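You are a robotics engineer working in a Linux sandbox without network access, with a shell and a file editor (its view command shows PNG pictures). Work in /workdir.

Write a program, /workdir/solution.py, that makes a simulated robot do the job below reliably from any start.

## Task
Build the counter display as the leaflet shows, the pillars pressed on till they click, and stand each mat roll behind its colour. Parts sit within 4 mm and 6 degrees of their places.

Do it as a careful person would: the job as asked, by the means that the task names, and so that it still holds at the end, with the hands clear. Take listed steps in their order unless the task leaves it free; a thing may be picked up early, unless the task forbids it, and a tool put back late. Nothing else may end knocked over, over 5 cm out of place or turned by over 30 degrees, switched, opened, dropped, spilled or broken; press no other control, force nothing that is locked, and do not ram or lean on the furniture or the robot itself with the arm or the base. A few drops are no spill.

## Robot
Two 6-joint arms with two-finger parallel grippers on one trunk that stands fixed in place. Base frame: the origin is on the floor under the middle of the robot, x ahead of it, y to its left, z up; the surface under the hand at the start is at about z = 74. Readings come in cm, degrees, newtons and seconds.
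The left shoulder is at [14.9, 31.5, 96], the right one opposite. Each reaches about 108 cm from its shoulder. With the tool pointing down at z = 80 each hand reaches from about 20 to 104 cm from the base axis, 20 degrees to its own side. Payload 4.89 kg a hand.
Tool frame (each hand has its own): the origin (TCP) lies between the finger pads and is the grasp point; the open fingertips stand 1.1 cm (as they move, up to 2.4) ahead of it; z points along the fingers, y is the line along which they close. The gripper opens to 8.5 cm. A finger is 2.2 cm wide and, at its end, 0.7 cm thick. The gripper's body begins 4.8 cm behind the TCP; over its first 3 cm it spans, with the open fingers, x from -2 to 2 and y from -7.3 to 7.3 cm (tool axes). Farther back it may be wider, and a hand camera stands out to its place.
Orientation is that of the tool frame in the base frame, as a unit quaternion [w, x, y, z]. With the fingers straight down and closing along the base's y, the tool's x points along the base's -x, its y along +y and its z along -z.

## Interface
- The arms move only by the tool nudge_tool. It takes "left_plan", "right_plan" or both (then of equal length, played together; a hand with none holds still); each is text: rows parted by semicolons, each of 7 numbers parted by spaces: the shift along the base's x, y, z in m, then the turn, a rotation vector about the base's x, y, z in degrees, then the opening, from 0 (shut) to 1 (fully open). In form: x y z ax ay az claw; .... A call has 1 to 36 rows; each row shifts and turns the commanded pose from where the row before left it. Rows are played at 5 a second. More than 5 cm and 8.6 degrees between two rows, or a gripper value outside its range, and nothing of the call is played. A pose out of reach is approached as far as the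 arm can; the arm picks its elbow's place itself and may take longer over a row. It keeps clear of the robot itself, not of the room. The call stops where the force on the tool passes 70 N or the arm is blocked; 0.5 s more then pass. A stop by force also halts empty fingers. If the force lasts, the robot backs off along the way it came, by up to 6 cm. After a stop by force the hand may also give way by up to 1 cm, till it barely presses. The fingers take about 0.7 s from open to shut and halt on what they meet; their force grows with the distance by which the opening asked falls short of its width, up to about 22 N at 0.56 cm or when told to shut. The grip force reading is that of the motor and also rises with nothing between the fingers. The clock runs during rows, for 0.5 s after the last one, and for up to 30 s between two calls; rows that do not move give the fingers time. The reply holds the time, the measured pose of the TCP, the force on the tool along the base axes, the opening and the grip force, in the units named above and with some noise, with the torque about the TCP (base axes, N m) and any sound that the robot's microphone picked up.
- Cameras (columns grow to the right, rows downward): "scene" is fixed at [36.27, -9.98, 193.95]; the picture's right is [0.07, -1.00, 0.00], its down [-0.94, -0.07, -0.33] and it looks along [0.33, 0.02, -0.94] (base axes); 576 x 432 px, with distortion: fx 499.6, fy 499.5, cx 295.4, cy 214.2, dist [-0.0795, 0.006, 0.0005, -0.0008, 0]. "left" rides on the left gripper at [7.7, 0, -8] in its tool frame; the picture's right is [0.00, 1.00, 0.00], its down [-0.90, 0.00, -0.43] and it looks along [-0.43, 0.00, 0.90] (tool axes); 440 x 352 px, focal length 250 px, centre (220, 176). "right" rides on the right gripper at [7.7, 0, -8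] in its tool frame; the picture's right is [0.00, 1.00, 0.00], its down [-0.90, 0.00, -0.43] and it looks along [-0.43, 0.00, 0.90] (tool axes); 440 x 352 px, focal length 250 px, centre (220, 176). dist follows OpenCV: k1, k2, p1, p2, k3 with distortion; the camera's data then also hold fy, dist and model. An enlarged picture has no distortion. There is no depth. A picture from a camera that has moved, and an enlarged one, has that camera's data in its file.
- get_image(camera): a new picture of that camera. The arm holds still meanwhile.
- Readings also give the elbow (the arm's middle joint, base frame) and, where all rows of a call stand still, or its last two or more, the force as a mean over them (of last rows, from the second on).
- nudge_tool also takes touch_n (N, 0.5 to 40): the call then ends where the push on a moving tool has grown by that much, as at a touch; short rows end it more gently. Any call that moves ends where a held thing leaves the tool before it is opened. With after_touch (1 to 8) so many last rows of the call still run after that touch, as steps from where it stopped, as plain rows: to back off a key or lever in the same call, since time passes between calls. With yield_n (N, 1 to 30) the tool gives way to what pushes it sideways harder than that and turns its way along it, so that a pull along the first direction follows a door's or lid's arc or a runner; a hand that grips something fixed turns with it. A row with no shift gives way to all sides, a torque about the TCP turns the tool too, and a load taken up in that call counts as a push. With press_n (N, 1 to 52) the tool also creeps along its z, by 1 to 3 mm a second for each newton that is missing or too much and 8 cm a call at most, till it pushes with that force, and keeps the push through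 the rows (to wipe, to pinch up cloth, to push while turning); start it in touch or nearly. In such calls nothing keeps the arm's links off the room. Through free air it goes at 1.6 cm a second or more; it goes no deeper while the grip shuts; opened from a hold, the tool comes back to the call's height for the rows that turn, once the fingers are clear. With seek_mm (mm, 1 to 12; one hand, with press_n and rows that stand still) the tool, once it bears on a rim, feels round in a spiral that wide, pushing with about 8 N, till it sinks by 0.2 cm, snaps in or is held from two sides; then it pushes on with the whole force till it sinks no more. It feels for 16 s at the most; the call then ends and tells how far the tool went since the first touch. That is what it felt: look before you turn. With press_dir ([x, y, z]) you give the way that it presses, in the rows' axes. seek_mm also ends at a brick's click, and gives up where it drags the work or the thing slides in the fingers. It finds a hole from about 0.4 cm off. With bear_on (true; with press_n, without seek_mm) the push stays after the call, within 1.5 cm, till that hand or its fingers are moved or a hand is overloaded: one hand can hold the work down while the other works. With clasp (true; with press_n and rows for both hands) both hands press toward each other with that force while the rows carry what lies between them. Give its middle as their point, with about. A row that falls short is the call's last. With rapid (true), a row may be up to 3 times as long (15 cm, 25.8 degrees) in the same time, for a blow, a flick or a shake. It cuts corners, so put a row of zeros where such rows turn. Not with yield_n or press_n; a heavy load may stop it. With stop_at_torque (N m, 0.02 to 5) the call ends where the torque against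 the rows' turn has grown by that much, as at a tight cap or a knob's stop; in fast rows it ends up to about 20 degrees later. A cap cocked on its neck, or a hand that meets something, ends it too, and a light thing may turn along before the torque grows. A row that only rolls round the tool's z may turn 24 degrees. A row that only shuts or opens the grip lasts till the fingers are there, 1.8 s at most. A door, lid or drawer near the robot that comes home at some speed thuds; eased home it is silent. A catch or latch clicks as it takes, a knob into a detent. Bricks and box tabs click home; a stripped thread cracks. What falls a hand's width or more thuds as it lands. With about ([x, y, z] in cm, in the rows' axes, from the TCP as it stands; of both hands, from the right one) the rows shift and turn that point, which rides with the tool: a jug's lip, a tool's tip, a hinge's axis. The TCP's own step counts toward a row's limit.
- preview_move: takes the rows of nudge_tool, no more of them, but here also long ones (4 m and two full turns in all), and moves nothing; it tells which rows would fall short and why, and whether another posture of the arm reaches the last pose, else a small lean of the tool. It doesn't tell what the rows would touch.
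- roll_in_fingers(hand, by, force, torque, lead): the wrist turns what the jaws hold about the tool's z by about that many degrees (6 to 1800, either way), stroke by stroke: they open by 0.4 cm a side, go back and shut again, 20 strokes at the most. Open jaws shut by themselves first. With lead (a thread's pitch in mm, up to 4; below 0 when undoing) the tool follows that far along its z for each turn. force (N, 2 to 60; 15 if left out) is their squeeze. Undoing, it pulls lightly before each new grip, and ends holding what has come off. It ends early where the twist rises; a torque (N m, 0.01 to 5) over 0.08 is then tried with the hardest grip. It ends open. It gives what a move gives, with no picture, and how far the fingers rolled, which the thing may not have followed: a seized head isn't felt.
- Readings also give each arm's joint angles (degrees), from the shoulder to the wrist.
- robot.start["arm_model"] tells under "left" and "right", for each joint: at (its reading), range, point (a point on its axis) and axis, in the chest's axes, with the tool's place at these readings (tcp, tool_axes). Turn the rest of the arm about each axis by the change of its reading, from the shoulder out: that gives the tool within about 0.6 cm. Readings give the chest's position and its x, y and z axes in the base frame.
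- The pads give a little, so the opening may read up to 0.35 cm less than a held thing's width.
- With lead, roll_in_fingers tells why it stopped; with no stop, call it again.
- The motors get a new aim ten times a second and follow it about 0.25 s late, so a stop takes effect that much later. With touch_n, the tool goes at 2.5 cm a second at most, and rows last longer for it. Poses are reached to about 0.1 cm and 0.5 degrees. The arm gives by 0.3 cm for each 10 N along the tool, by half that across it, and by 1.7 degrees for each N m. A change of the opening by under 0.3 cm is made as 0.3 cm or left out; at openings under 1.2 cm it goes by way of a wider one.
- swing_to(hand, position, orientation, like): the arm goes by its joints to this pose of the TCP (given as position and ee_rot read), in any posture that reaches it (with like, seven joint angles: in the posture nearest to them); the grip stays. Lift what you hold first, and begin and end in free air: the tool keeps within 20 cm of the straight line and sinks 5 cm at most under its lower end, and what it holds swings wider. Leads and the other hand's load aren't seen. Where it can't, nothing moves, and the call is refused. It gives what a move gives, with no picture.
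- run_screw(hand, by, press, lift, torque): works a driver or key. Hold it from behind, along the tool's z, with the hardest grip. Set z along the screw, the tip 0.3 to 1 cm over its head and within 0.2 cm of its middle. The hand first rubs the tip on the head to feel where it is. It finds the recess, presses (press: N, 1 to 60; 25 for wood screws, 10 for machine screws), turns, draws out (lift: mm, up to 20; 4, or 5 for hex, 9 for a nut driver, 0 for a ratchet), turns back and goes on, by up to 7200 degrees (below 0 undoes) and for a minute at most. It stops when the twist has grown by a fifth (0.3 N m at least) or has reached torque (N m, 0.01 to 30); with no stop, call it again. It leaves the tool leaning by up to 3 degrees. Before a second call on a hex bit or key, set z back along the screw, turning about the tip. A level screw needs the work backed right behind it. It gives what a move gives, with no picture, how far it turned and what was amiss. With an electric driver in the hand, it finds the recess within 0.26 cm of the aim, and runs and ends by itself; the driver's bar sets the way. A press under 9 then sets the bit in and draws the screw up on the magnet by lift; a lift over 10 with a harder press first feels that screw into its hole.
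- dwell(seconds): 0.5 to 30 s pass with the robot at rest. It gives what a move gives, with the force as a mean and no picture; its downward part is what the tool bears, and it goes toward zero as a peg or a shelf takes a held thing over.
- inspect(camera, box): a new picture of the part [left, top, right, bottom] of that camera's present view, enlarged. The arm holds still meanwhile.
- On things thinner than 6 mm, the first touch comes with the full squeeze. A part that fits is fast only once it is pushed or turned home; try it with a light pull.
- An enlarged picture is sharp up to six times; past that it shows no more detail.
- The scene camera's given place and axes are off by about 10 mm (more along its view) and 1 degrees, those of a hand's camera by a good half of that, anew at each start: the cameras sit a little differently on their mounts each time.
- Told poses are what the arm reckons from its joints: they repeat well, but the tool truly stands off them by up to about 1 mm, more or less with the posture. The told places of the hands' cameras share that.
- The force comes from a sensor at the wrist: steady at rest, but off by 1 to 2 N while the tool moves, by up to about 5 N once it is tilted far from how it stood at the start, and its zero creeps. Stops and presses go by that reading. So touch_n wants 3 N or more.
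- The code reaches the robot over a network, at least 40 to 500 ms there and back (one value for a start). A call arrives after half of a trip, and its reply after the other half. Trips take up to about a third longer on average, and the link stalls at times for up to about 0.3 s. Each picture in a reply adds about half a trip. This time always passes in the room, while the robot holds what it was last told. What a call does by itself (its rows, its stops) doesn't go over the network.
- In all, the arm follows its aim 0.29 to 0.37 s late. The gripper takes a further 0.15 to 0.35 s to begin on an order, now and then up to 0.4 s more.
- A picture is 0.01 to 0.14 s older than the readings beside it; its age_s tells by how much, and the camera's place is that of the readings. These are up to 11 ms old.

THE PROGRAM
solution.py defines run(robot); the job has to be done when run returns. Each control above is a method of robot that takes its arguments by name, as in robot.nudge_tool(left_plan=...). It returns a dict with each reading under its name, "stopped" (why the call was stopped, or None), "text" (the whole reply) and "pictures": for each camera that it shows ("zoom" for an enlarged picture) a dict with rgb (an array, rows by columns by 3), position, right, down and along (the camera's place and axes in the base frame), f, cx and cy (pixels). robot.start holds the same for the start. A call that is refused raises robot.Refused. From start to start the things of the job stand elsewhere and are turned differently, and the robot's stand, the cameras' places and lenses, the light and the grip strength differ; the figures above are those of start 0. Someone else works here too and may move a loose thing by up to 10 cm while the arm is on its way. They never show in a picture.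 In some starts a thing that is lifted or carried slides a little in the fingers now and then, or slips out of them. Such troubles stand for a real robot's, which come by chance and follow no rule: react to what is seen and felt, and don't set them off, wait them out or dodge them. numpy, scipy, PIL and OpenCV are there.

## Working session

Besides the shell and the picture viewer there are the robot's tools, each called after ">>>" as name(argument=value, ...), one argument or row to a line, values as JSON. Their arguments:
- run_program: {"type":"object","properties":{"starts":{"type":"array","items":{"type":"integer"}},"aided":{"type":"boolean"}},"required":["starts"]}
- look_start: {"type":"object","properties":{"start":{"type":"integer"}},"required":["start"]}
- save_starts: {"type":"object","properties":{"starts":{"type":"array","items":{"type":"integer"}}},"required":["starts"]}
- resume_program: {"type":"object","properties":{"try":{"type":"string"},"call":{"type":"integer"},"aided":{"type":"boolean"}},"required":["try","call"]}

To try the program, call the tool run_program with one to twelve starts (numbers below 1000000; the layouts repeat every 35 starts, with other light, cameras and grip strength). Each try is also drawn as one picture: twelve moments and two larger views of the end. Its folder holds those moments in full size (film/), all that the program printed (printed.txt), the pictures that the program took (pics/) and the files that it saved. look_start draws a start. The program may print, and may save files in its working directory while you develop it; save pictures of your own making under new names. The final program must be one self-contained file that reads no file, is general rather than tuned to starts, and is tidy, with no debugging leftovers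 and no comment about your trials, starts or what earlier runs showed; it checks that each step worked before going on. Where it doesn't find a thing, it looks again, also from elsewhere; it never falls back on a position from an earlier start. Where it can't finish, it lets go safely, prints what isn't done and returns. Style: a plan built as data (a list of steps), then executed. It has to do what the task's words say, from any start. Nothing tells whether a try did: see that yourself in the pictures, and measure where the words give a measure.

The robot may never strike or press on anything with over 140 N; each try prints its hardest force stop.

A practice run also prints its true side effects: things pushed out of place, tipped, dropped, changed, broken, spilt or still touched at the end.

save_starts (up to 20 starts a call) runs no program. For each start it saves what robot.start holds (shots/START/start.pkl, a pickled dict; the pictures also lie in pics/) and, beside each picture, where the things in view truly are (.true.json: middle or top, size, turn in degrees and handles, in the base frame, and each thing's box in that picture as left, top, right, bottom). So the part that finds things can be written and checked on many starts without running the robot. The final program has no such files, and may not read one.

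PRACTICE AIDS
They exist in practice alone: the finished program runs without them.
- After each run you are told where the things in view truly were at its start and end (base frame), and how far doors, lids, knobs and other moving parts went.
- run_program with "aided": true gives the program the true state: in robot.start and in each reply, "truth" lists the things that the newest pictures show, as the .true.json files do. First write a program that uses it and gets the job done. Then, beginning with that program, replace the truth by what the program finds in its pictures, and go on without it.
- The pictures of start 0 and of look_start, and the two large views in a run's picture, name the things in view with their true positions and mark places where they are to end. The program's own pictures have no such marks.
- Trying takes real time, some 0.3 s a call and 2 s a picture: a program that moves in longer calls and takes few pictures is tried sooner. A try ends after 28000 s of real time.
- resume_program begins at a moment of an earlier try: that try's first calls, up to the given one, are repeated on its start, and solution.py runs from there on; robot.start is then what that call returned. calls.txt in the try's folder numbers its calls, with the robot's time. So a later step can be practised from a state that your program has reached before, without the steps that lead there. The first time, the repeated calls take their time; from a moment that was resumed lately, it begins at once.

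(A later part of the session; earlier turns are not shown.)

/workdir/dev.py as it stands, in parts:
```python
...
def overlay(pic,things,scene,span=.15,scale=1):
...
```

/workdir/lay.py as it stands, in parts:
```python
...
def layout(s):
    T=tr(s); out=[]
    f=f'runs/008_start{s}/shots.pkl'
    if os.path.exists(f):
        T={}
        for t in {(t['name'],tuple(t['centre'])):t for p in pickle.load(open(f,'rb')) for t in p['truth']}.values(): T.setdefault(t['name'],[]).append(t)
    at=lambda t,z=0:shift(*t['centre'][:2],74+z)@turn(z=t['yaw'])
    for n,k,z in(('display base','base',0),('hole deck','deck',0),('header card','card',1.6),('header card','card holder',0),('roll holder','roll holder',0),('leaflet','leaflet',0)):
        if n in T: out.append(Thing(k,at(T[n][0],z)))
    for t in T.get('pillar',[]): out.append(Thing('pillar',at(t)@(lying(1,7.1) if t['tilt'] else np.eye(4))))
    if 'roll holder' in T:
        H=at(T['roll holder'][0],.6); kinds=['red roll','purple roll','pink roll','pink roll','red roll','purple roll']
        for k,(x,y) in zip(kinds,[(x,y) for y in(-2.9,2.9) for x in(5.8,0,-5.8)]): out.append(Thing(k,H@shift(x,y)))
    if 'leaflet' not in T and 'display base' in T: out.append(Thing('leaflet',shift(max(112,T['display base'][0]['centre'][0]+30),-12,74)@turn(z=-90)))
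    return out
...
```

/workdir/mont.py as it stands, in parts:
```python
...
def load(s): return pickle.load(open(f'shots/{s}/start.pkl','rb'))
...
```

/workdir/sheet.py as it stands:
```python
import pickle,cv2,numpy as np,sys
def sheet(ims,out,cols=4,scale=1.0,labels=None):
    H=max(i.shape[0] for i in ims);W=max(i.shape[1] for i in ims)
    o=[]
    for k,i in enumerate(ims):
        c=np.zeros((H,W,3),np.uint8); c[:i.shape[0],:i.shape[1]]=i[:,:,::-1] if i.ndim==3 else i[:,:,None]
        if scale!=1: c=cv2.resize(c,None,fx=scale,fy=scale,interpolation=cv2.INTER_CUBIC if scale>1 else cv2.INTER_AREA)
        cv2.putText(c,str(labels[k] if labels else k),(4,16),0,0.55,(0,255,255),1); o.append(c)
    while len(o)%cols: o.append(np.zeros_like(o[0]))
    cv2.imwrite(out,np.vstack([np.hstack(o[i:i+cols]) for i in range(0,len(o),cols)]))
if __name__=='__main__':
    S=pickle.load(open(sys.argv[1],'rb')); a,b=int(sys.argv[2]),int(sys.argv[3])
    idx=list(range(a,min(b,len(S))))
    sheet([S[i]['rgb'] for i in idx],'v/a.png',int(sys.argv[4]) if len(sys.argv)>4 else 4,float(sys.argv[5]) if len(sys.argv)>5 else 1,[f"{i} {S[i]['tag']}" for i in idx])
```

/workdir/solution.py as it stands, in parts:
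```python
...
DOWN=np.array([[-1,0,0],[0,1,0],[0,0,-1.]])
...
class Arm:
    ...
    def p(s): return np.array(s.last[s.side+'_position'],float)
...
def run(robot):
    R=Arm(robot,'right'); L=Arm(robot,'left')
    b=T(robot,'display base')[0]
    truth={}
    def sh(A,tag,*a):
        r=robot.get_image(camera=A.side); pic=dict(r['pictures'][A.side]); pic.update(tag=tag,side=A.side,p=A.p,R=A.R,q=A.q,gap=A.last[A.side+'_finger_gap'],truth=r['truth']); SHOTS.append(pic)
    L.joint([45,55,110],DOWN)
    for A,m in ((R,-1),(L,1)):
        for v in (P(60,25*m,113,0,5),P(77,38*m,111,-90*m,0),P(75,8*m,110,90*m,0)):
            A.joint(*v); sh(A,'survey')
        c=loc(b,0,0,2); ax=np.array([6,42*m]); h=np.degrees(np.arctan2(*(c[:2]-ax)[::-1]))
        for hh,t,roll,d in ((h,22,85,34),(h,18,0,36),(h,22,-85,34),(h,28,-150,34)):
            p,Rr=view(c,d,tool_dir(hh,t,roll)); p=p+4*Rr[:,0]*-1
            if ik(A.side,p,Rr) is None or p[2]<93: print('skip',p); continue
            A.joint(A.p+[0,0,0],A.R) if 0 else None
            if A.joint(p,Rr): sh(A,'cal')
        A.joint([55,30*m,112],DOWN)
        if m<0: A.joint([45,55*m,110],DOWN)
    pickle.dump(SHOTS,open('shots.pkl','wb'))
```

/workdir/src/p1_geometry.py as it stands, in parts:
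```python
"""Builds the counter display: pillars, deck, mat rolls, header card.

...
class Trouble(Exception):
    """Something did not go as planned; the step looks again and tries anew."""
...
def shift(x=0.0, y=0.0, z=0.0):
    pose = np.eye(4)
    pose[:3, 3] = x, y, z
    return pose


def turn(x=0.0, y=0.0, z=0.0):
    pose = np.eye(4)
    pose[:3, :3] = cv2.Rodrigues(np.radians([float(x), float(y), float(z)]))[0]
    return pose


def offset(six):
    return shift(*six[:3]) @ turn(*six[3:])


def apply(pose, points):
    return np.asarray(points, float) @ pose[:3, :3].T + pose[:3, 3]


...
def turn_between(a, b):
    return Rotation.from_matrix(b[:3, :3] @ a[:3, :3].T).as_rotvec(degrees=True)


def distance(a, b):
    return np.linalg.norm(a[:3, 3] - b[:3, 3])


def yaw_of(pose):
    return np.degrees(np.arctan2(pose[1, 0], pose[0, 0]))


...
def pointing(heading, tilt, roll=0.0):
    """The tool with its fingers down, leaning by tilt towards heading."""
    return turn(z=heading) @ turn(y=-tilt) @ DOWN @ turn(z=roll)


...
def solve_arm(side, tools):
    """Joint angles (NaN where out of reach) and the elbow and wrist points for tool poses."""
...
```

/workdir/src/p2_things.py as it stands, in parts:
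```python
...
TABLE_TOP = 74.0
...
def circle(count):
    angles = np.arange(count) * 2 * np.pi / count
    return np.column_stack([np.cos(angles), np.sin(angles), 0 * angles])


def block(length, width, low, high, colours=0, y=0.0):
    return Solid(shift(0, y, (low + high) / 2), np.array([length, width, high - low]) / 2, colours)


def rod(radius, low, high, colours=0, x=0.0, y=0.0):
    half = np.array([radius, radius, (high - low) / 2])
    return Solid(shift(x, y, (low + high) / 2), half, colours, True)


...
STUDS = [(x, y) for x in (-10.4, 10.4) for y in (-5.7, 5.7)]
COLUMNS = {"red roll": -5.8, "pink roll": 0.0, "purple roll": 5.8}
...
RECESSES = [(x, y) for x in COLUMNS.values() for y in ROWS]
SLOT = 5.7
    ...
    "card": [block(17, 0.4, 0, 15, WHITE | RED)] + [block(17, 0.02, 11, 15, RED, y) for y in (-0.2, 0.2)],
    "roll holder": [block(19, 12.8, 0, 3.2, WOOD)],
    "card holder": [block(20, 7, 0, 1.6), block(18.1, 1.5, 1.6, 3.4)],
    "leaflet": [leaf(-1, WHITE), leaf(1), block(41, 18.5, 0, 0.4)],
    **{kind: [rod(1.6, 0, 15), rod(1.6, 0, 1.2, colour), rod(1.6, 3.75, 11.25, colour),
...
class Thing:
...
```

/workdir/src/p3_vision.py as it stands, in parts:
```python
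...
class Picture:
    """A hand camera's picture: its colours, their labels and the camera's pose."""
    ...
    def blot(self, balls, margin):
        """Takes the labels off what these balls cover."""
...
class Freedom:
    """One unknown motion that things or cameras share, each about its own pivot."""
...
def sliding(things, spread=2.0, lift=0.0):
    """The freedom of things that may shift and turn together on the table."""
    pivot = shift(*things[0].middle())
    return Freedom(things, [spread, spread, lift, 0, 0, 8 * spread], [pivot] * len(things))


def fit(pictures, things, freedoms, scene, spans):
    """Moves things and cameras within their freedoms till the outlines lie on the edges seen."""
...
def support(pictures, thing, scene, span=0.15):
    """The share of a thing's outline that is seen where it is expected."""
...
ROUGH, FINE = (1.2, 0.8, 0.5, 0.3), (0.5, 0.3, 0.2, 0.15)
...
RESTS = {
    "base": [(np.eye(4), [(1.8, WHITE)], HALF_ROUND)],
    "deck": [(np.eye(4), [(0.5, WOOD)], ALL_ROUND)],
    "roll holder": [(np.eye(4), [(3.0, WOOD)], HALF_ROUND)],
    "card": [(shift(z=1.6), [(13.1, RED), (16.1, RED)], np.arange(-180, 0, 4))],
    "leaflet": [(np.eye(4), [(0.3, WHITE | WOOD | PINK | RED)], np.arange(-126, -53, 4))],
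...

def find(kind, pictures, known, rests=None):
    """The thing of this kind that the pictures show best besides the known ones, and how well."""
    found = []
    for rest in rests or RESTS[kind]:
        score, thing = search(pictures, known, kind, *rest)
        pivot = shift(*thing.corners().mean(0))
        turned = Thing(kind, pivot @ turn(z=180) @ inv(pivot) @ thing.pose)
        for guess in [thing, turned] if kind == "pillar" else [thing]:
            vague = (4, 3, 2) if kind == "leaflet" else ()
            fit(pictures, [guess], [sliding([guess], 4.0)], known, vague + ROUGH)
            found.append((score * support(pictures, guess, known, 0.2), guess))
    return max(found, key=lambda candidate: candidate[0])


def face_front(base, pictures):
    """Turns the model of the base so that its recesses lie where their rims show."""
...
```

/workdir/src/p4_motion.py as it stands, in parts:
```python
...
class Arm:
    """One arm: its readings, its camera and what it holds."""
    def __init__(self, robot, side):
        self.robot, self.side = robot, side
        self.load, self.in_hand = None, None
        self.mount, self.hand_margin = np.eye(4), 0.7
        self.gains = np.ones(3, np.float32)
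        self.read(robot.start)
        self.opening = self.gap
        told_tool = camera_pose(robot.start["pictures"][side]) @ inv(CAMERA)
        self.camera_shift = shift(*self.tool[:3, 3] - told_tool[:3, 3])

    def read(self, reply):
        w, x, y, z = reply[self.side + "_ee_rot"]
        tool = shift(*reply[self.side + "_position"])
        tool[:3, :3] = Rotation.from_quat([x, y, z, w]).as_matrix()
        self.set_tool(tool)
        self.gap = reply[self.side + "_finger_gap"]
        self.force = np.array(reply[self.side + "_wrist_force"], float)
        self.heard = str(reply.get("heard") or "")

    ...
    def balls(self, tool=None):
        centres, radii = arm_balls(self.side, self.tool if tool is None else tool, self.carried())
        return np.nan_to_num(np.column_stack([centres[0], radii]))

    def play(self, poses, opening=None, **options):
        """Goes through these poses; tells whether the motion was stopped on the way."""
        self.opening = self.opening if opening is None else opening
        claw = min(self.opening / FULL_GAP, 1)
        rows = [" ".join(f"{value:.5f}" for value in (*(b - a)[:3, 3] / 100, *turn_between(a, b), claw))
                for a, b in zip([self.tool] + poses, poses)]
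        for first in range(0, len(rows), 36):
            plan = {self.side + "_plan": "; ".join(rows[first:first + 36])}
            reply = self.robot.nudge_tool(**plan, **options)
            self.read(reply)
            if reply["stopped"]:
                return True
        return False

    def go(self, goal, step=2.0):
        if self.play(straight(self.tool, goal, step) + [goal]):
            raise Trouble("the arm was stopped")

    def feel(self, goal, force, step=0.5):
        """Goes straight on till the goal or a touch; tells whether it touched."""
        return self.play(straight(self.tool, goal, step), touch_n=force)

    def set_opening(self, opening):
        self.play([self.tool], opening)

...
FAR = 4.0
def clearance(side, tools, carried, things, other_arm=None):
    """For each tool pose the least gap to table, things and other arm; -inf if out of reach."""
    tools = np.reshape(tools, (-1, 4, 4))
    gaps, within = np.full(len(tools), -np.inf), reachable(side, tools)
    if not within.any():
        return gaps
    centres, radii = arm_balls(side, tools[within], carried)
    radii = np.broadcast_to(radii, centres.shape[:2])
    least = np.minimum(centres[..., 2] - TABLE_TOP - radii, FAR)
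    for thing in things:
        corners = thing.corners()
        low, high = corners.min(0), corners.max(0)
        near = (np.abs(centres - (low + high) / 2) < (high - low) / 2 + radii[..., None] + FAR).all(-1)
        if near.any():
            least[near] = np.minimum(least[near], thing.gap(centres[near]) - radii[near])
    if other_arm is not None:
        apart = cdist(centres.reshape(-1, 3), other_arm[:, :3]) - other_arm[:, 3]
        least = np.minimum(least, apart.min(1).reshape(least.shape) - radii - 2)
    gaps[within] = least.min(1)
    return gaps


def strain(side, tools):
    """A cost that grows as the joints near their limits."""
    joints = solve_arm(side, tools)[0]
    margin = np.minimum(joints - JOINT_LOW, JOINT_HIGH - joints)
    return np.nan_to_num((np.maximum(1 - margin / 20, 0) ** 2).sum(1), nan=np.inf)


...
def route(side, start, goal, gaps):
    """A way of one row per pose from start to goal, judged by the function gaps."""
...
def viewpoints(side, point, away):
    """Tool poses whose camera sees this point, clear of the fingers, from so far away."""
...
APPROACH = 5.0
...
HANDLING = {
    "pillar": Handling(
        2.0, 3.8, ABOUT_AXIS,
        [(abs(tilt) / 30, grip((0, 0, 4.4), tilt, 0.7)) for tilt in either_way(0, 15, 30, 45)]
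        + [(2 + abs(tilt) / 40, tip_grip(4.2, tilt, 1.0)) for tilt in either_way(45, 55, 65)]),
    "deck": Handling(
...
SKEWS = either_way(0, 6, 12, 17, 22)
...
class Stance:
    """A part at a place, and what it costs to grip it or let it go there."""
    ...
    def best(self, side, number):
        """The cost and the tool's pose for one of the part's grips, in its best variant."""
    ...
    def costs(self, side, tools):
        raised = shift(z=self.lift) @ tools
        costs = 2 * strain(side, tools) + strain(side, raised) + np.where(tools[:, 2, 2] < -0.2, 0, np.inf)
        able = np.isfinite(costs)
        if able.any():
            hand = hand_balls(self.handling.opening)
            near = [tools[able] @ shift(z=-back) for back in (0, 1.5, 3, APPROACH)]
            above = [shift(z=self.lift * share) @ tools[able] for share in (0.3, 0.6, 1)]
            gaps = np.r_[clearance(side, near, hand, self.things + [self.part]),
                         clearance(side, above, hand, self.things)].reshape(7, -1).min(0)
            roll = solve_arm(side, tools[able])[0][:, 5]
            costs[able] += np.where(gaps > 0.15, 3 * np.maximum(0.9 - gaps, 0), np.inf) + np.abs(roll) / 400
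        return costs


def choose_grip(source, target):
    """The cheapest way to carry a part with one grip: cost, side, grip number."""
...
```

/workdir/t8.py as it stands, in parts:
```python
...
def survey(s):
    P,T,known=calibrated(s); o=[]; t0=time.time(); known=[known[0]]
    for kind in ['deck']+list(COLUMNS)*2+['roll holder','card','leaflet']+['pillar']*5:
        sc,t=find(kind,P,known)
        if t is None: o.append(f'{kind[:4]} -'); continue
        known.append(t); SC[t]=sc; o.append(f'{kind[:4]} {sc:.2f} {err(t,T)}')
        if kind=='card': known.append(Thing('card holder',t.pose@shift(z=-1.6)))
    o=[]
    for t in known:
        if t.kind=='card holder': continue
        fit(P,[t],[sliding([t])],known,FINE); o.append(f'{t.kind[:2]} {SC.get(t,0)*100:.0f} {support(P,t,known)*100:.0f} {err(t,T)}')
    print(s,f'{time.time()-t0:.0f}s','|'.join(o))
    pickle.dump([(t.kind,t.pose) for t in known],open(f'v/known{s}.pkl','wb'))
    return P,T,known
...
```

```bash
cd /workdir && python3 - <<'E'
s=open('src/p4_motion.py').read()
s=s.replace('''the least gap to table, things and other arm''','''the least gap to the things and the other arm''')
s=s.replace("least = np.minimum(centres[..., 2] - TABLE_TOP - radii, FAR)","least = np.full(radii.shape, FAR)")
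a=s.index("            gaps = np.r_[clearance(side, near"); b=s.index("        return costs")
s=s[:a]+'''            own = clearance(side, near, hand, [self.part, THE_TABLE]).reshape(4, -1).min(0)
            gaps = clearance(side, near + above, hand, self.things).reshape(7, -1).min(0)
            roll = solve_arm(side, tools[able])[0][:, 5]
            costs[able] += np.where((own > 0.15) & (gaps > 0.2), 3 * np.maximum(1 - gaps, 0) + np.abs(roll) / 400, np.inf)
'''+s[b:]
open('src/p4_motion.py','w').write(s)
s=open('src/p2_things.py').read()
s=s.replace('''    "leaflet": [''','''    "table": [block(300, 300, -30, 0)],
    "unseen": [block(90, 140, 0, 17), block(140, 30, 0, 27, 0, 28)],
    "leaflet": [''').replace('block(90, 140, 0, 17), block(140, 30','block(140, 70, 0, 17), block(140, 30')
s+='''

THE_TABLE = Thing("table", shift(90, 0, TABLE_TOP))
UNSEEN = Thing("unseen", shift(90, 0, TABLE_TOP) @ turn(z=-90))  # where things may stand before a look
'''
open('src/p2_things.py','w').write(s)
E
cat > src/p5_cell.py <<'E'


# ---------------------------------------------------------------- the workplace

# Poses of the right hand; the left one's are their mirror images.
PARKED = shift(45, -55, 110) @ DOWN
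OVERVIEWS = [shift(60, -25, 113) @ pointing(0, 5), shift(77, -38, 111) @ pointing(90, 0),
             shift(75, -8, 110) @ pointing(-90, 0)]
OTHER_VIEWS = [shift(62, -46, 112) @ pointing(0, 5), shift(86, -24, 112) @ pointing(0, 10, 140),
               shift(66, -4, 112) @ pointing(10, 5)]
LOOSE = ["deck", *COLUMNS, *COLUMNS, "roll holder", "card", "leaflet"] + ["pillar"] * 4


def mirrored(side, pose):
    return MIRROR[side] @ pose @ MIRROR[side]


class Workplace:
    """The two arms and what is known of the things on the table."""

    def __init__(self, robot):
        self.arms = {side: Arm(robot, side) for side in MIRROR}
        self.things = [UNSEEN]
        self.display = []  # the base and the parts that sit on it

    def other(self, arm):
        return next(other for other in self.arms.values() if other is not arm)

    def all_but(self, *excepted):
        return [thing for thing in self.things if thing not in excepted]

    def loose(self, kind):
        return [thing for thing in self.all_but(*self.display) if thing.kind == kind]

    def carrier(self):
        """The part of the display that the next parts go into."""
        return next((part for part in self.display if part.kind == "deck"), self.display[0])

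    # ---- moving

    def gaps(self, arm):
        carried, things = arm.carried(), self.all_but(arm.load) + [THE_TABLE]
        other = self.other(arm).balls()
        return lambda tools: clearance(arm.side, tools, carried, things, other)

    def travel(self, arm, goal, opening=None):
        if arm.play(route(arm.side, arm.tool, goal, self.gaps(arm)) + [goal], opening):
            raise Trouble("the arm was stopped on its way")

    def park(self, arm):
        goal = mirrored(arm.side, PARKED)
        if distance(arm.tool, goal) > 2:
            self.travel(arm, goal)

    def take_turn(self, side):
        self.park(self.other(self.arms[side]))
        return self.arms[side]

    # ---- looking

    def view(self, arm, point, distances, dislike):
        """Brings the camera to the free viewpoint that is disliked least."""
        tools = np.concatenate([viewpoints(arm.side, point, away) for away in distances])
        joints = solve_arm(arm.side, tools)[0]
        sights = point - (tools @ CAMERA)[:, :3, 3]
        sights /= np.linalg.norm(sights, axis=1, keepdims=True)
        effort = np.abs(joints - solve_arm(arm.side, arm.tool)[0]).max(1) / 150
        costs = np.nan_to_num(dislike(sights, joints) + effort + 3 * strain(arm.side, tools), nan=np.inf)
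        order = np.argsort(costs)[:np.isfinite(costs).sum()]
        free = order[self.gaps(arm)(tools[order]) > 3.5]
        if not len(free):
            raise Trouble("no place to look from")
        self.travel(arm, tools[free[0]])

    def look_along(self, arm, point, distances, direction):
        direction = np.array(direction) / np.linalg.norm(direction)
        self.view(arm, point, distances, lambda sights, _: 5 * np.linalg.norm(sights - direction, axis=1))

    def overview(self, views):
        pictures = {}
        for side in MIRROR:
            arm, pictures[side] = self.take_turn(side), []
            for view in views:
                self.travel(arm, mirrored(side, view), None if arm.load else FULL_GAP)
                pictures[side].append(arm.picture())
                if arm.load:
                    pictures[side][-1].blot(arm.balls(), 0.7)
        return pictures

    def calibrate(self):
        """Finds the base and, from pictures of it all round, how the cameras sit on the hands."""
        pictures = {side: [] for side in MIRROR}
        for views in (OVERVIEWS, OTHER_VIEWS):
            for side, more in self.overview(views).items():
                pictures[side] += more
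            score, base = find("base", sum(pictures.values(), []), [])
            if score > 0.1:
                break
        else:
            raise Trouble("the base is not to be seen")
        for side in ("left", "right"):
            arm = self.take_turn(side)
            for roll in (85, 0, -85, -150):
                self.view(arm, base.middle(), (36, 42),
                          lambda sights, joints: np.abs(joints[:, 5] - roll) / 20 + 4 * sights[:, 2])
                pictures[side].append(arm.picture())
        every = sum(pictures.values(), [])
        told = {side: pictures[side][0].pose for side in MIRROR}
        mounts = [Freedom(pictures[side], [0.6] * 6) for side in MIRROR]
        fit(every, [base], mounts + [sliding([base])], [base], (2, 1.5, 1, 1, 0.7, 0.5, 0.3))
        face_front(base, every)
        score, deck = find("deck", every, [base])
        marks = [base, deck] if score > 0.3 else [base]
        fit(every, marks, mounts + [sliding([mark]) for mark in marks], marks, FINE)
        if min(support(pictures[side], base, marks) for side in MIRROR) < 0.65:
            raise Trouble("the pictures of the base do not agree")
        for side, arm in self.arms.items():
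            arm.mount = arm.mount @ inv(told[side]) @ pictures[side][0].pose
            arm.hand_margin = 0.35
        self.display, self.things = [base], [UNSEEN] + marks
        return every

    def survey(self, pictures=None):
        """Brings what is known up to date; looks from elsewhere too if anything is missing."""
        pictures = pictures or sum(self.overview(OVERVIEWS).values(), [])
        if not self.locate(pictures):
            self.things.append(UNSEEN)
            self.locate(pictures + sum(self.overview(OTHER_VIEWS).values(), []))

    def locate(self, pictures):
        """Keeps the things that are where they were and searches for the rest; True if none lack."""
        held = [arm.load for arm in self.arms.values() if arm.load]
        scene = self.all_but(UNSEEN, *held)
        complete = self.locate_display(pictures, scene)
        known = self.display + [thing for thing in self.all_but(UNSEEN, *held, *self.display)
                                if thing.kind == "card holder" or self.settle(pictures, thing, scene)]
        for number, kind in enumerate(LOOSE):
            if sum(thing.kind == kind for thing in known + held) <= LOOSE[:number].count(kind):
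                score, thing = find(kind, pictures, known)
                if score < (0.3 if kind == "pillar" else 0.08):
                    complete = False
                    known += self.loose(kind) if kind == "leaflet" else []
                    continue
                known.append(thing)
                if kind == "card":
                    known = [other for other in known if other.kind != "card holder"]
                    known.append(Thing("card holder", thing.pose @ shift(z=-1.6)))
        self.things = known + held
        for thing in self.all_but(*held, *self.display):
            if thing.kind in COLUMNS:
                self.settle(pictures, thing, known)
        return complete

    def locate_display(self, pictures, scene):
        carrier = self.carrier()
        if self.settle(pictures, carrier, scene, self.display):
            return True
        height = carrier.pose[2, 3] - TABLE_TOP
        _, layers, yaws = RESTS[carrier.kind][0]
        rest = shift(z=height), [(level + height, colours) for level, colours in layers], yaws
        score, found = find(carrier.kind, pictures, [], [rest])
        if score < 0.1:
            return False
        if carrier.kind == "base":
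            face_front(found, pictures)
        motion = found.pose @ inv(carrier.pose)
        for part in self.display:
            part.pose = motion @ part.pose
        return self.settle(pictures, carrier, self.display, self.display)

    def settle(self, pictures, thing, scene, group=None):
        """Fits a thing, with what moves along with it, near its place; tells whether it is there."""
        group = group or [thing]
        before = [member.pose for member in group]
        fit(pictures, [thing], [sliding(group)], scene, (1.0, 0.7) + FINE)
        if support(pictures, thing, scene) > 0.45:
            return True
        for member, pose in zip(group, before):
            member.pose = pose
        return False
E
cat > src/p6_job.py <<'E'


# ---------------------------------------------------------------- picking up

class Lost(Trouble):
    """A thing is not where it was thought to be; the table has to be surveyed again."""


def is_lying(part):
    return abs(part.pose[2, 2]) < 0.5


def stance_of(work, part):
    return Stance(part, work.all_but(part), skews=SKEWS if part.kind == "card" else (0,))


def with_holder(work, part):
    return [part] + (work.loose("card holder") if part.kind == "card" else [])


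def examine(work, part):
    """A closer look at what the overview leaves unsure: a pillar's ends, the card's place."""
    middle = part.middle()
    arm = work.take_turn("left" if middle[1] > 0 else "right")
    front = part.pose[:3, 1] * np.sign(part.pose[0, 1])
    directions = ([front - 0.9 * UP + aside * part.pose[:3, 0] for aside in (-0.7, 0.7)]
                  if part.kind == "card" else [-UP])
    pictures = []
    for direction in directions:
        work.look_along(arm, middle, (26, 32, 40), direction)
        pictures.append(arm.picture(np.vstack([part.corners() - 2, part.corners() + 2])))
    if part.kind == "pillar":
        guesses = [part, reversed_rod(part)]
        for guess in guesses:
            fit(pictures, [guess], [sliding([guess])], work.all_but(part), ROUGH + FINE)
        part.pose = max(guesses, key=lambda g: support(pictures, g, work.all_but(part), 0.12)).pose
    if not work.settle(pictures, part, work.things, with_holder(work, part)):
        raise Lost(f"the {part.kind} is not where it was")


def pick_up(work, arm, source, number):
    part, handling = source.part, source.handling
    hold = handling.grips[number][1]
    on_part = inv(part.pose) @ source.best(arm.side, number)[1]
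    work.travel(arm, part.pose @ on_part @ shift(z=-APPROACH), handling.opening)
    planned = part.pose
    picture = arm.picture(np.vstack([part.corners() - 1, part.corners() + 1]))
    if part.kind != "card" and not work.settle([picture], part, work.things):
        raise Lost(f"the {part.kind} is not where it was")
    if distance(planned, part.pose) > 0.8:
        raise Lost(f"the {part.kind} has moved")
    goal = part.pose @ on_part
    arm.go(goal @ shift(z=-APPROACH + 1))
    if arm.feel(goal, 5) and distance(arm.tool, goal) > 0.3:
        arm.go(arm.tool @ shift(z=-APPROACH))
        raise Lost(f"something is in the way to the {part.kind}")
    arm.go(goal)
    arm.set_opening(0)
    if not holds(arm, part):
        let_go(arm, handling.opening)
        raise Lost(f"the fingers missed the {part.kind}")
    # The jaws centre the part and turn it to lie flat between them.
    twin = min(handling.twins, key=lambda t: np.abs(inv(t @ hold) @ on_part - np.eye(4)).sum())
    slack = inv(arm.tool) @ part.pose @ twin @ hold
    pitch = turn_between(np.eye(4), slack)[1]
    gripped = arm.tool @ offset([slack[0, 3], 0, slack[2, 3], 0, pitch, 0]) @ inv(hold)
    motion = gripped @ inv(part.pose @ twin)
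    for thing in with_holder(work, part):
        thing.pose = motion @ thing.pose
    part.pose = gripped
    arm.hold(part)
    arm.go(shift(z=source.rise + 0.5) @ arm.tool, 1.2)
    if not holds(arm, part):
        raise Lost(f"the {part.kind} slipped out")


def holds(arm, part):
    width = HANDLING[part.kind].width
    return max(width - 0.6, 0.15) < arm.gap < width + 0.4


def let_go(arm, opening):
    arm.hold(None)
    arm.set_opening(opening)
    arm.go(arm.tool @ shift(z=-APPROACH), 1.5)


# ---------------------------------------------------------------- putting in

HEADROOM = 2.5
STEADY = [0.06, 0.05, 0.06, 0.4, 0.5, 0.4]  # how well a part's place in the fingers is known
SLIPPED = [1.0, 0.1, 1.0, 1.0, 10.0, 1.0]


def sight_in(work, arm, seat):
    """Measures, in the same pictures, where the display stands and how the load sits in the hand."""
    part, carrier = arm.load, work.carrier()
    target = Thing(part.kind, carrier.pose @ seat)
    margin = 4 if part.kind == "pillar" else 7
    pictures = [arm.picture(np.vstack([part.corners(), target.middle() + margin * circle(8)]))]
    cameras = []
    if part.kind == "card":
        pictures.append(work.other(arm).picture(np.vstack([part.corners(), carrier.corners()])))
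        pictures[1].blot(arm.balls(), 0.6)
        cameras = [Freedom(pictures[1:], [0.15, 0.15, 0.15, 0.25, 0.25, 0.25])]
    before = [member.pose for member in work.display]
    fit(pictures, [carrier], [sliding(work.display, 0.7)] + cameras, work.things, ROUGH + FINE)
    if support(pictures, carrier, work.things) < 0.45:
        for member, pose in zip(work.display, before):
            member.pose = pose
        raise Lost("the display is not where it was")
    expected, corners = part.pose, part.corners()
    fit(pictures, [part], [Freedom([part], SLIPPED, [arm.tool])], work.things, ROUGH + FINE)
    if np.abs(part.corners() - corners).max() < 0.3:
        part.pose = expected
        fit(pictures, [part], [Freedom([part], STEADY, [arm.tool])], work.things, FINE)
    arm.hold(part)


def line_up(work, arm, seat, rise):
    """Brings the load straight over its seat, so high above it."""
    for _ in range(4):
        sight_in(work, arm, seat)
        wanted = shift(z=rise) @ work.carrier().pose @ seat
        error = Thing(arm.load.kind, wanted).corners() - arm.load.corners()
        arm.go(wanted @ inv(arm.in_hand), 1.0)
        if np.abs(error[:, :2]).max() < 0.15 and np.abs(error[:, 2]).max() < 0.5:
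            return


def put_in(work, arm, target, number):
    """Carries the load to its seat and lowers it in; returns the seat as the grip turns it."""
    part, carrier = arm.load, work.carrier()
    tool = target.best(arm.side, number)[1]
    seat = inv(carrier.pose) @ tool @ inv(target.handling.grips[number][1])
    work.travel(arm, shift(z=target.lift) @ carrier.pose @ seat @ inv(arm.in_hand))
    if part.kind == "card":
        across = target.part.pose[:3, 1]
        work.view(work.other(arm), target.part.middle(), (45, 55, 65),
                  lambda sights, _: 8 * (1 - np.abs(sights @ across)))
    for along in (0, 0, 0.25, -0.25, 0.5, -0.5):
        if not holds(arm, part):
            raise Lost(f"the {part.kind} slipped out")
        line_up(work, arm, seat, target.rise)
        aside = shift(*along * np.cross(arm.tool[:3, 1], UP))
        goal = aside @ carrier.pose @ seat @ inv(arm.in_hand)
        if along:
            arm.go(shift(z=target.rise) @ goal)
        arm.feel(shift(z=-0.5) @ goal, 6)
        if arm.tool[2, 3] - goal[2, 3] < 0.4:
            return seat
        arm.go(shift(z=target.rise) @ goal, 1.0)
    raise Trouble(f"the {part.kind} does not go in")


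def press_home(arm):
    """Pushes straight down till the catch clicks."""
    for force in (20, 8):
        arm.feel(shift(z=-2.0) @ arm.tool, force, 0.25)
        if arm.heard:
            return True
    return False


# ---------------------------------------------------------------- the job

@dataclass
class Step:
    """One part to be fitted, and its seat on the base."""
    kind: str
    seat: np.ndarray
    name: str
    part: Thing = None


def make_plan(base):
    """The leaflet's steps. Of like parts the farthest go first, so the hand need not pass them."""
    def farthest_first(places, side):
        shoulder = apply(inv(base.pose) @ MIRROR[side], SHOULDER)[:2]
        return sorted(places, key=lambda place: -np.linalg.norm(place - shoulder))

    colour_at = {x: kind for kind, x in COLUMNS.items()}
    plan = [Step("pillar", shift(x, y, 2.0), f"pillar {number + 1} on its stud")
            for number, (x, y) in enumerate(farthest_first(STUDS, "right"))]
    plan += [Step("deck", shift(z=8.0), "the deck on the pillars")]
    plan += [Step(colour_at[x], shift(x, y, 1.2), f"the {'front' if y < 0 else 'back'} {colour_at[x]}")
             for x, y in farthest_first(RECESSES, "left")]
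    return plan + [Step("card", shift(0, SLOT, 8.6), "the header card in its slot")]


def choose_part(work, step):
    """The loose part and the grip that suit a step best."""
    offers = []
    for part in work.loose(step.kind):
        source = stance_of(work, part)
        target = Stance(Thing(step.kind, work.display[0].pose @ step.seat), work.all_but(part), HEADROOM)
        offers.append((*choose_grip(source, target), source, target))
    if not offers:
        raise Lost(f"no {step.kind} is to be seen")
    return min(offers, key=lambda offer: offer[0])


def fit_part(work, step):
    _, side, number, source, target = choose_part(work, step)
    if is_lying(source.part) or step.kind == "card":
        examine(work, source.part)
        _, side, number, source, target = choose_part(work, step)
    if side is None:
        raise Trouble(f"no grip serves for the {step.kind}")
    arm, part = work.take_turn(side), source.part
    pick_up(work, arm, source, number)
    seat = put_in(work, arm, target, number)
    clicked = step.kind != "pillar" or press_home(arm)
    let_go(arm, source.handling.opening)
    part.pose = work.carrier().pose @ seat
    work.display.append(part)
    step.part = part


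def run(robot):
    work = Workplace(robot)
    work.survey(work.calibrate())
    for step in make_plan(work.display[0]):
        for attempt in range(3):
            try:
                fit_part(work, step)
                break
            except Lost:
                work.survey()
    for arm in work.arms.values():
        work.park(arm)
E
python3 - <<'E'
s=open('/workdir/src/p3_vision.py').read()
s=s.replace('''        pivot = shift(*thing.corners().mean(0))
        turned = Thing(kind, pivot @ turn(z=180) @ inv(pivot) @ thing.pose)
        for guess in [thing, turned] if kind == "pillar" else [thing]:''','''        for guess in [thing, reversed_rod(thing)] if kind == "pillar" else [thing]:''')
s=s.replace('''def find(kind''','''def reversed_rod(rod):
    """The same rod, turned end for end on the spot."""
    pivot = shift(*rod.middle())
    return Thing(rod.kind, pivot @ turn(z=180) @ inv(pivot) @ rod.pose)


def find(kind''')
open('/workdir/src/p3_vision.py','w').write(s)
E
cat > wrap.py <<'E'


# ================================================================ development wrapper
import pickle, time, traceback
_LOG = open('log.txt', 'w'); _PICS = []; _STATE = {'clock': 0, 'truth': {}, 'depth': 0, 'calls': 0}
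np.set_printoptions(precision=2, suppress=True, linewidth=200)
def log(*a):
    print(f"{_STATE['clock']:6.1f} #{_STATE['calls']:<3}" + ' ' * _STATE['depth'], *a, file=_LOG, flush=True)
class _Spy:
    def __init__(s, r): s.r = r; s.start = r.start; s.Refused = r.Refused
    def __getattr__(s, n):
        def call(**k):
            r = getattr(s.r, n)(**k); _STATE['calls'] += 1
            _STATE['clock'] = r.get('clock', _STATE['clock'])
            if r.get('truth') is not None and r.get('pictures'): _STATE['truth'] = r['truth']
            if n == 'nudge_tool':
                side = 'left' if 'left_plan' in k else 'right'
                if r['stopped'] or r.get('heard') or 'touch_n' in k:
                    log('.', side[0], k.get('touch_n'), str(r['stopped'])[:0 if 'as was asked' in str(r['stopped']) else 200], 'heard' if r.get('heard') else '', r.get('heard') or '', 'p', r[side + '_position'], 'F', r[side + '_wrist_force'], 'gap', r[side + '_finger_gap'])
            return r
        return call
_pinit = Picture.__init__
def _pi(s, shot, pose, gains):
    _pinit(s, shot, pose, gains); s.shot = shot; s.number = len(_PICS); s.truth = _STATE['truth']; _PICS.append(s)
Picture.__init__ = _pi
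_NAMES = {'base': 'display base', 'deck': 'hole deck', 'card': 'header card', 'pillar': 'pillar', 'roll holder': 'roll holder', 'leaflet': 'leaflet'}
def _terr(t, pics):
    c = apply(t.pose, [0, 0, {'pillar': 3.55, 'leaflet': 13.25, 'base': 1.5, 'deck': 1.3, 'roll holder': 1.6}.get(t.kind, 7.5)])
    q = min((x for p in pics for x in (p.truth or []) if x['name'] == _NAMES.get(t.kind, 'mat roll')), key=lambda x: np.linalg.norm(c - x['centre']), default=None)
    return '' if q is None else f"err {c - q['centre']} yaw {yaw_of(t.pose):.1f}/{q['yaw']} tilt {np.degrees(np.arccos(min(1, abs(t.pose[2, 2])))):.1f}/{q['tilt']}"
_SNAPS = []
def _snap(tag, pics, things, scene):
    _SNAPS.append((tag, [(p.number, p.pose.copy(), p.labels == 0) for p in pics[:2]], [scene.index(t) if t in scene else None for t in things], [(t.kind, t.pose.copy()) for t in scene]))
def _wrap(owner, name, after=None):
    f = getattr(owner, name) if isinstance(owner, type) else owner[name]
    def g(*a, **k):
        pre = after(a, None, None) if after else None
        _STATE['depth'] += 1
        try: r = f(*a, **k)
        except Trouble as e:
            if not getattr(e, 'told', 0): log('!!', name, type(e).__name__, e); e.told = 1
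            raise
        finally: _STATE['depth'] -= 1
        if after: after(a, r, pre or True)
        return r
    setattr(owner, name, g) if isinstance(owner, type) else owner.__setitem__(name, g)
def _a_settle(a, r, pre):
    if pre is None: return [a[2].pose]
    if len(a[1]) <= 2 or not r:
        log('settle', a[2].kind, r, 'pic', a[1][0].number, 'moved', (a[2].pose - pre[0])[:3, 3], f'sup {support(a[1], a[2], a[3]):.2f}', _terr(a[2], a[1]))
        _snap('settle', a[1], [a[2]], list(a[3]))
def _a_sight(a, r, pre):
    w, arm = a[0], a[1]
    if pre is None: return [arm.in_hand, w.carrier().pose, len(_PICS)]
    P = _PICS[pre[2]:]; d = arm.in_hand @ inv(pre[0])
    log('sight pic', pre[2], 'inhand', d[:3, 3], turn_between(np.eye(4), d), f'sup {support(P, arm.load, w.things):.2f}', 'carrier', (w.carrier().pose - pre[1])[:2, 3], f'{yaw_of(w.carrier().pose @ inv(pre[1])):.2f} sup {support(P, w.carrier(), w.things):.2f}', _terr(arm.load, P), '|', _terr(w.carrier(), P)[:24])
    _snap('sight', P, [arm.load, w.carrier()], list(w.things))
def _a_pick(a, r, pre):
    if pre is None:
        G = a[2].handling.grips[a[3]][1]
        log('PICK', a[2].part.kind, a[1].side, 'grip', a[3], f'tilt {np.degrees(np.arctan2(G[0, 2], -G[2, 2])):.0f}', 'at', a[2].part.pose[:3, 3], f'cost {a[2].best(a[1].side, a[3])[0]:.1f}')
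def _a_locate(a, r, pre):
    if pre is not None:
        log('LOCATE', r, ' | '.join(f'{t.kind[:4]} {t.pose[:2, 3]} {support(a[1], t, a[0].things):.2f} {_terr(t, a[1])[4:23]}' for t in a[0].things if t.kind not in ('card holder', 'unseen')))
        _snap('locate', a[1], [t for t in a[0].things if t.kind not in ('card holder', 'unseen')], list(a[0].things))
def _a_step(a, r, pre):
    if pre is None: log('STEP', a[1].name)
_wrap(Workplace, 'settle', _a_settle); _wrap(Workplace, 'locate', _a_locate)
_wrap(globals(), 'sight_in', _a_sight); _wrap(globals(), 'pick_up', _a_pick); _wrap(globals(), 'fit_part', _a_step)
for _n in ('travel', 'calibrate', 'survey', 'view'): _wrap(Workplace, _n)
for _n in _EXTRA: _wrap(globals(), _n, lambda a, r, pre, _n=_n: log(_n, '->', r if not isinstance(r, np.ndarray) else '') if pre else None)
_run = run
def run(robot):
    t0 = time.time()
    try: _run(_Spy(robot))
    except Exception: log(traceback.format_exc()); print(traceback.format_exc()[-400:])
    log('END', f'real {time.time() - t0:.0f}s cpu {time.process_time():.0f}s pics {len(_PICS)}')
    pickle.dump(([dict(p.shot, pose=p.pose, gains=p.gains, truth=p.truth) for p in _PICS], _SNAPS), open('dev.pkl', 'wb'))
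E
cat > mkdev.sh <<'E'
#!/bin/bash
cd /workdir; (cat src/p*.py; echo; echo "_EXTRA=[n for n in ('press_home','put_in','examine','press_with_fingertips','regrip','put_aside','check_seat','final_check','free_hands') if n in globals()]"; cat wrap.py) > solution.py; python3 -m py_compile solution.py
E
chmod +x mkdev.sh; ./mkdev.sh
cat > show.py <<'E'
from dev import *
import sys
def load_run(d): return pickle.load(open(glob.glob(f'runs/{d}*')[0]+'/dev.pkl','rb'))
def snap(D,n):
    """picture n with its last snapshot"""
    shots,snaps=D; sh=shots[n]; pic=Picture(sh,sh['pose'],sh['gains']); pic.rgb=sh['rgb']
    for tag,pics,idx,scene in reversed(snaps):
        for k,pose,mask in pics:
            if k==n:
                pic.pose=pose; pic.labels[mask]=0; S=[Thing(*t) for t in scene]
                return pic,[S[i] for i in idx if i is not None],S
    return pic,[],[]
if __name__=='__main__':
    ims=[];lab=[]
    for a in sys.argv[1:]:
        if '_' in a: D=load_run(a); continue
        pic,T,S=snap(D,int(a)); im=overlay(pic,T,S); m=pic.labels==0; im[m]=im[m]*.6+np.array([40,0,40]); ims.append(im); lab.append(a)
    sheet(ims,'v/a.png',3 if len(ims)!=4 else 2,1 if len(ims)>4 else 1.3,lab)
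E
```

```text
(no output)
```

>>> run_program(
  starts=[6],
  aided=true,
)

```text
start 6: the program ran to its end; ended at 260 s after 121 calls; force stops 0; side effects: none; picture: runs/009_start6/film.png
truly, at the start (base frame, cm): display base middle [77.9, -10.8, 75.5], turned -168.0 degrees; mat roll middle [78.0, 11.0, 82.1], turned 35.0 degrees; mat roll middle [70.3, 8.2, 82.1], turned 85.0 degrees; header card middle [93.6, 23.4, 83.1], turned -101.0 degrees; mat roll middle [75.1, 18.7, 82.1], turned -115.0 degrees; mat roll middle [75.6, 5.8, 82.1], turned 135.0 degrees; hole deck middle [81.7, -45.1, 75.3], turned -74.0 degrees; mat roll middle [80.4, 16.3, 82.1], turned -65.0 degrees; mat roll middle [72.7, 13.4, 82.1], turned -15.0 degrees; pillar middle [62.5, -26.0, 77.5], turned -106.0 degrees; pillar middle [79.1, -25.0, 77.5], turned -78.0 degrees; pillar middle [74.7, -26.6, 77.5], turned -94.0 degrees; pillar middle [62.2, -32.1, 77.5], turned -124.0 degrees; roll holder middle [75.4, 12.2, 75.6], turned -115.0 degrees; card holder middle [93.6, 23.4, 75.7], turned -101.0 degrees
truly, at the end (base frame, cm): display base middle [77.7, -10.9, 75.5], turned -169.0 degrees; mat roll middle [78.0, 11.0, 82.1], turned 35.0 degrees; mat roll middle [70.3, 8.2, 82.1], turned 85.0 degrees; header card middle [93.6, 23.4, 83.1], turned -101.0 degrees; mat roll middle [75.1, 18.7, 82.1], turned -115.0 degrees; mat roll middle [75.6, 5.8, 82.1], turned 135.0 degrees; hole deck middle [66.2, -30.0, 75.3], turned 155.0 degrees; mat roll middle [80.4, 16.3, 82.1], turned -65.0 degrees; mat roll middle [72.7, 13.4, 82.1], turned -15.0 degrees; pillar middle [66.4, -7.3, 79.6], turned -98.0 degrees; pillar middle [86.8, -3.2, 79.6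], turned -75.0 degrees; pillar middle [89.0, -14.4, 79.6], turned -94.0 degrees; pillar middle [68.6, -18.5, 79.6], turned -139.0 degrees
rk(self.other(self.arms[side]))
    ~~~~~~~~~^^^^^^^^^^^^^^^^^^^^^^^^^^^^^
  File "solution.py", line 954, in park
    self.travel(arm, goal)
    ~~~~~~~~~~~^^^^^^^^^^^
  File "solution.py", line 1353, in g
    try: r = f(*a, **k)
             ~^^^^^^^^^
  File "solution.py", line 949, in travel
    raise Trouble("the arm was stopped on its way")
<run_path>.Trouble: the arm was stopped on its way
```

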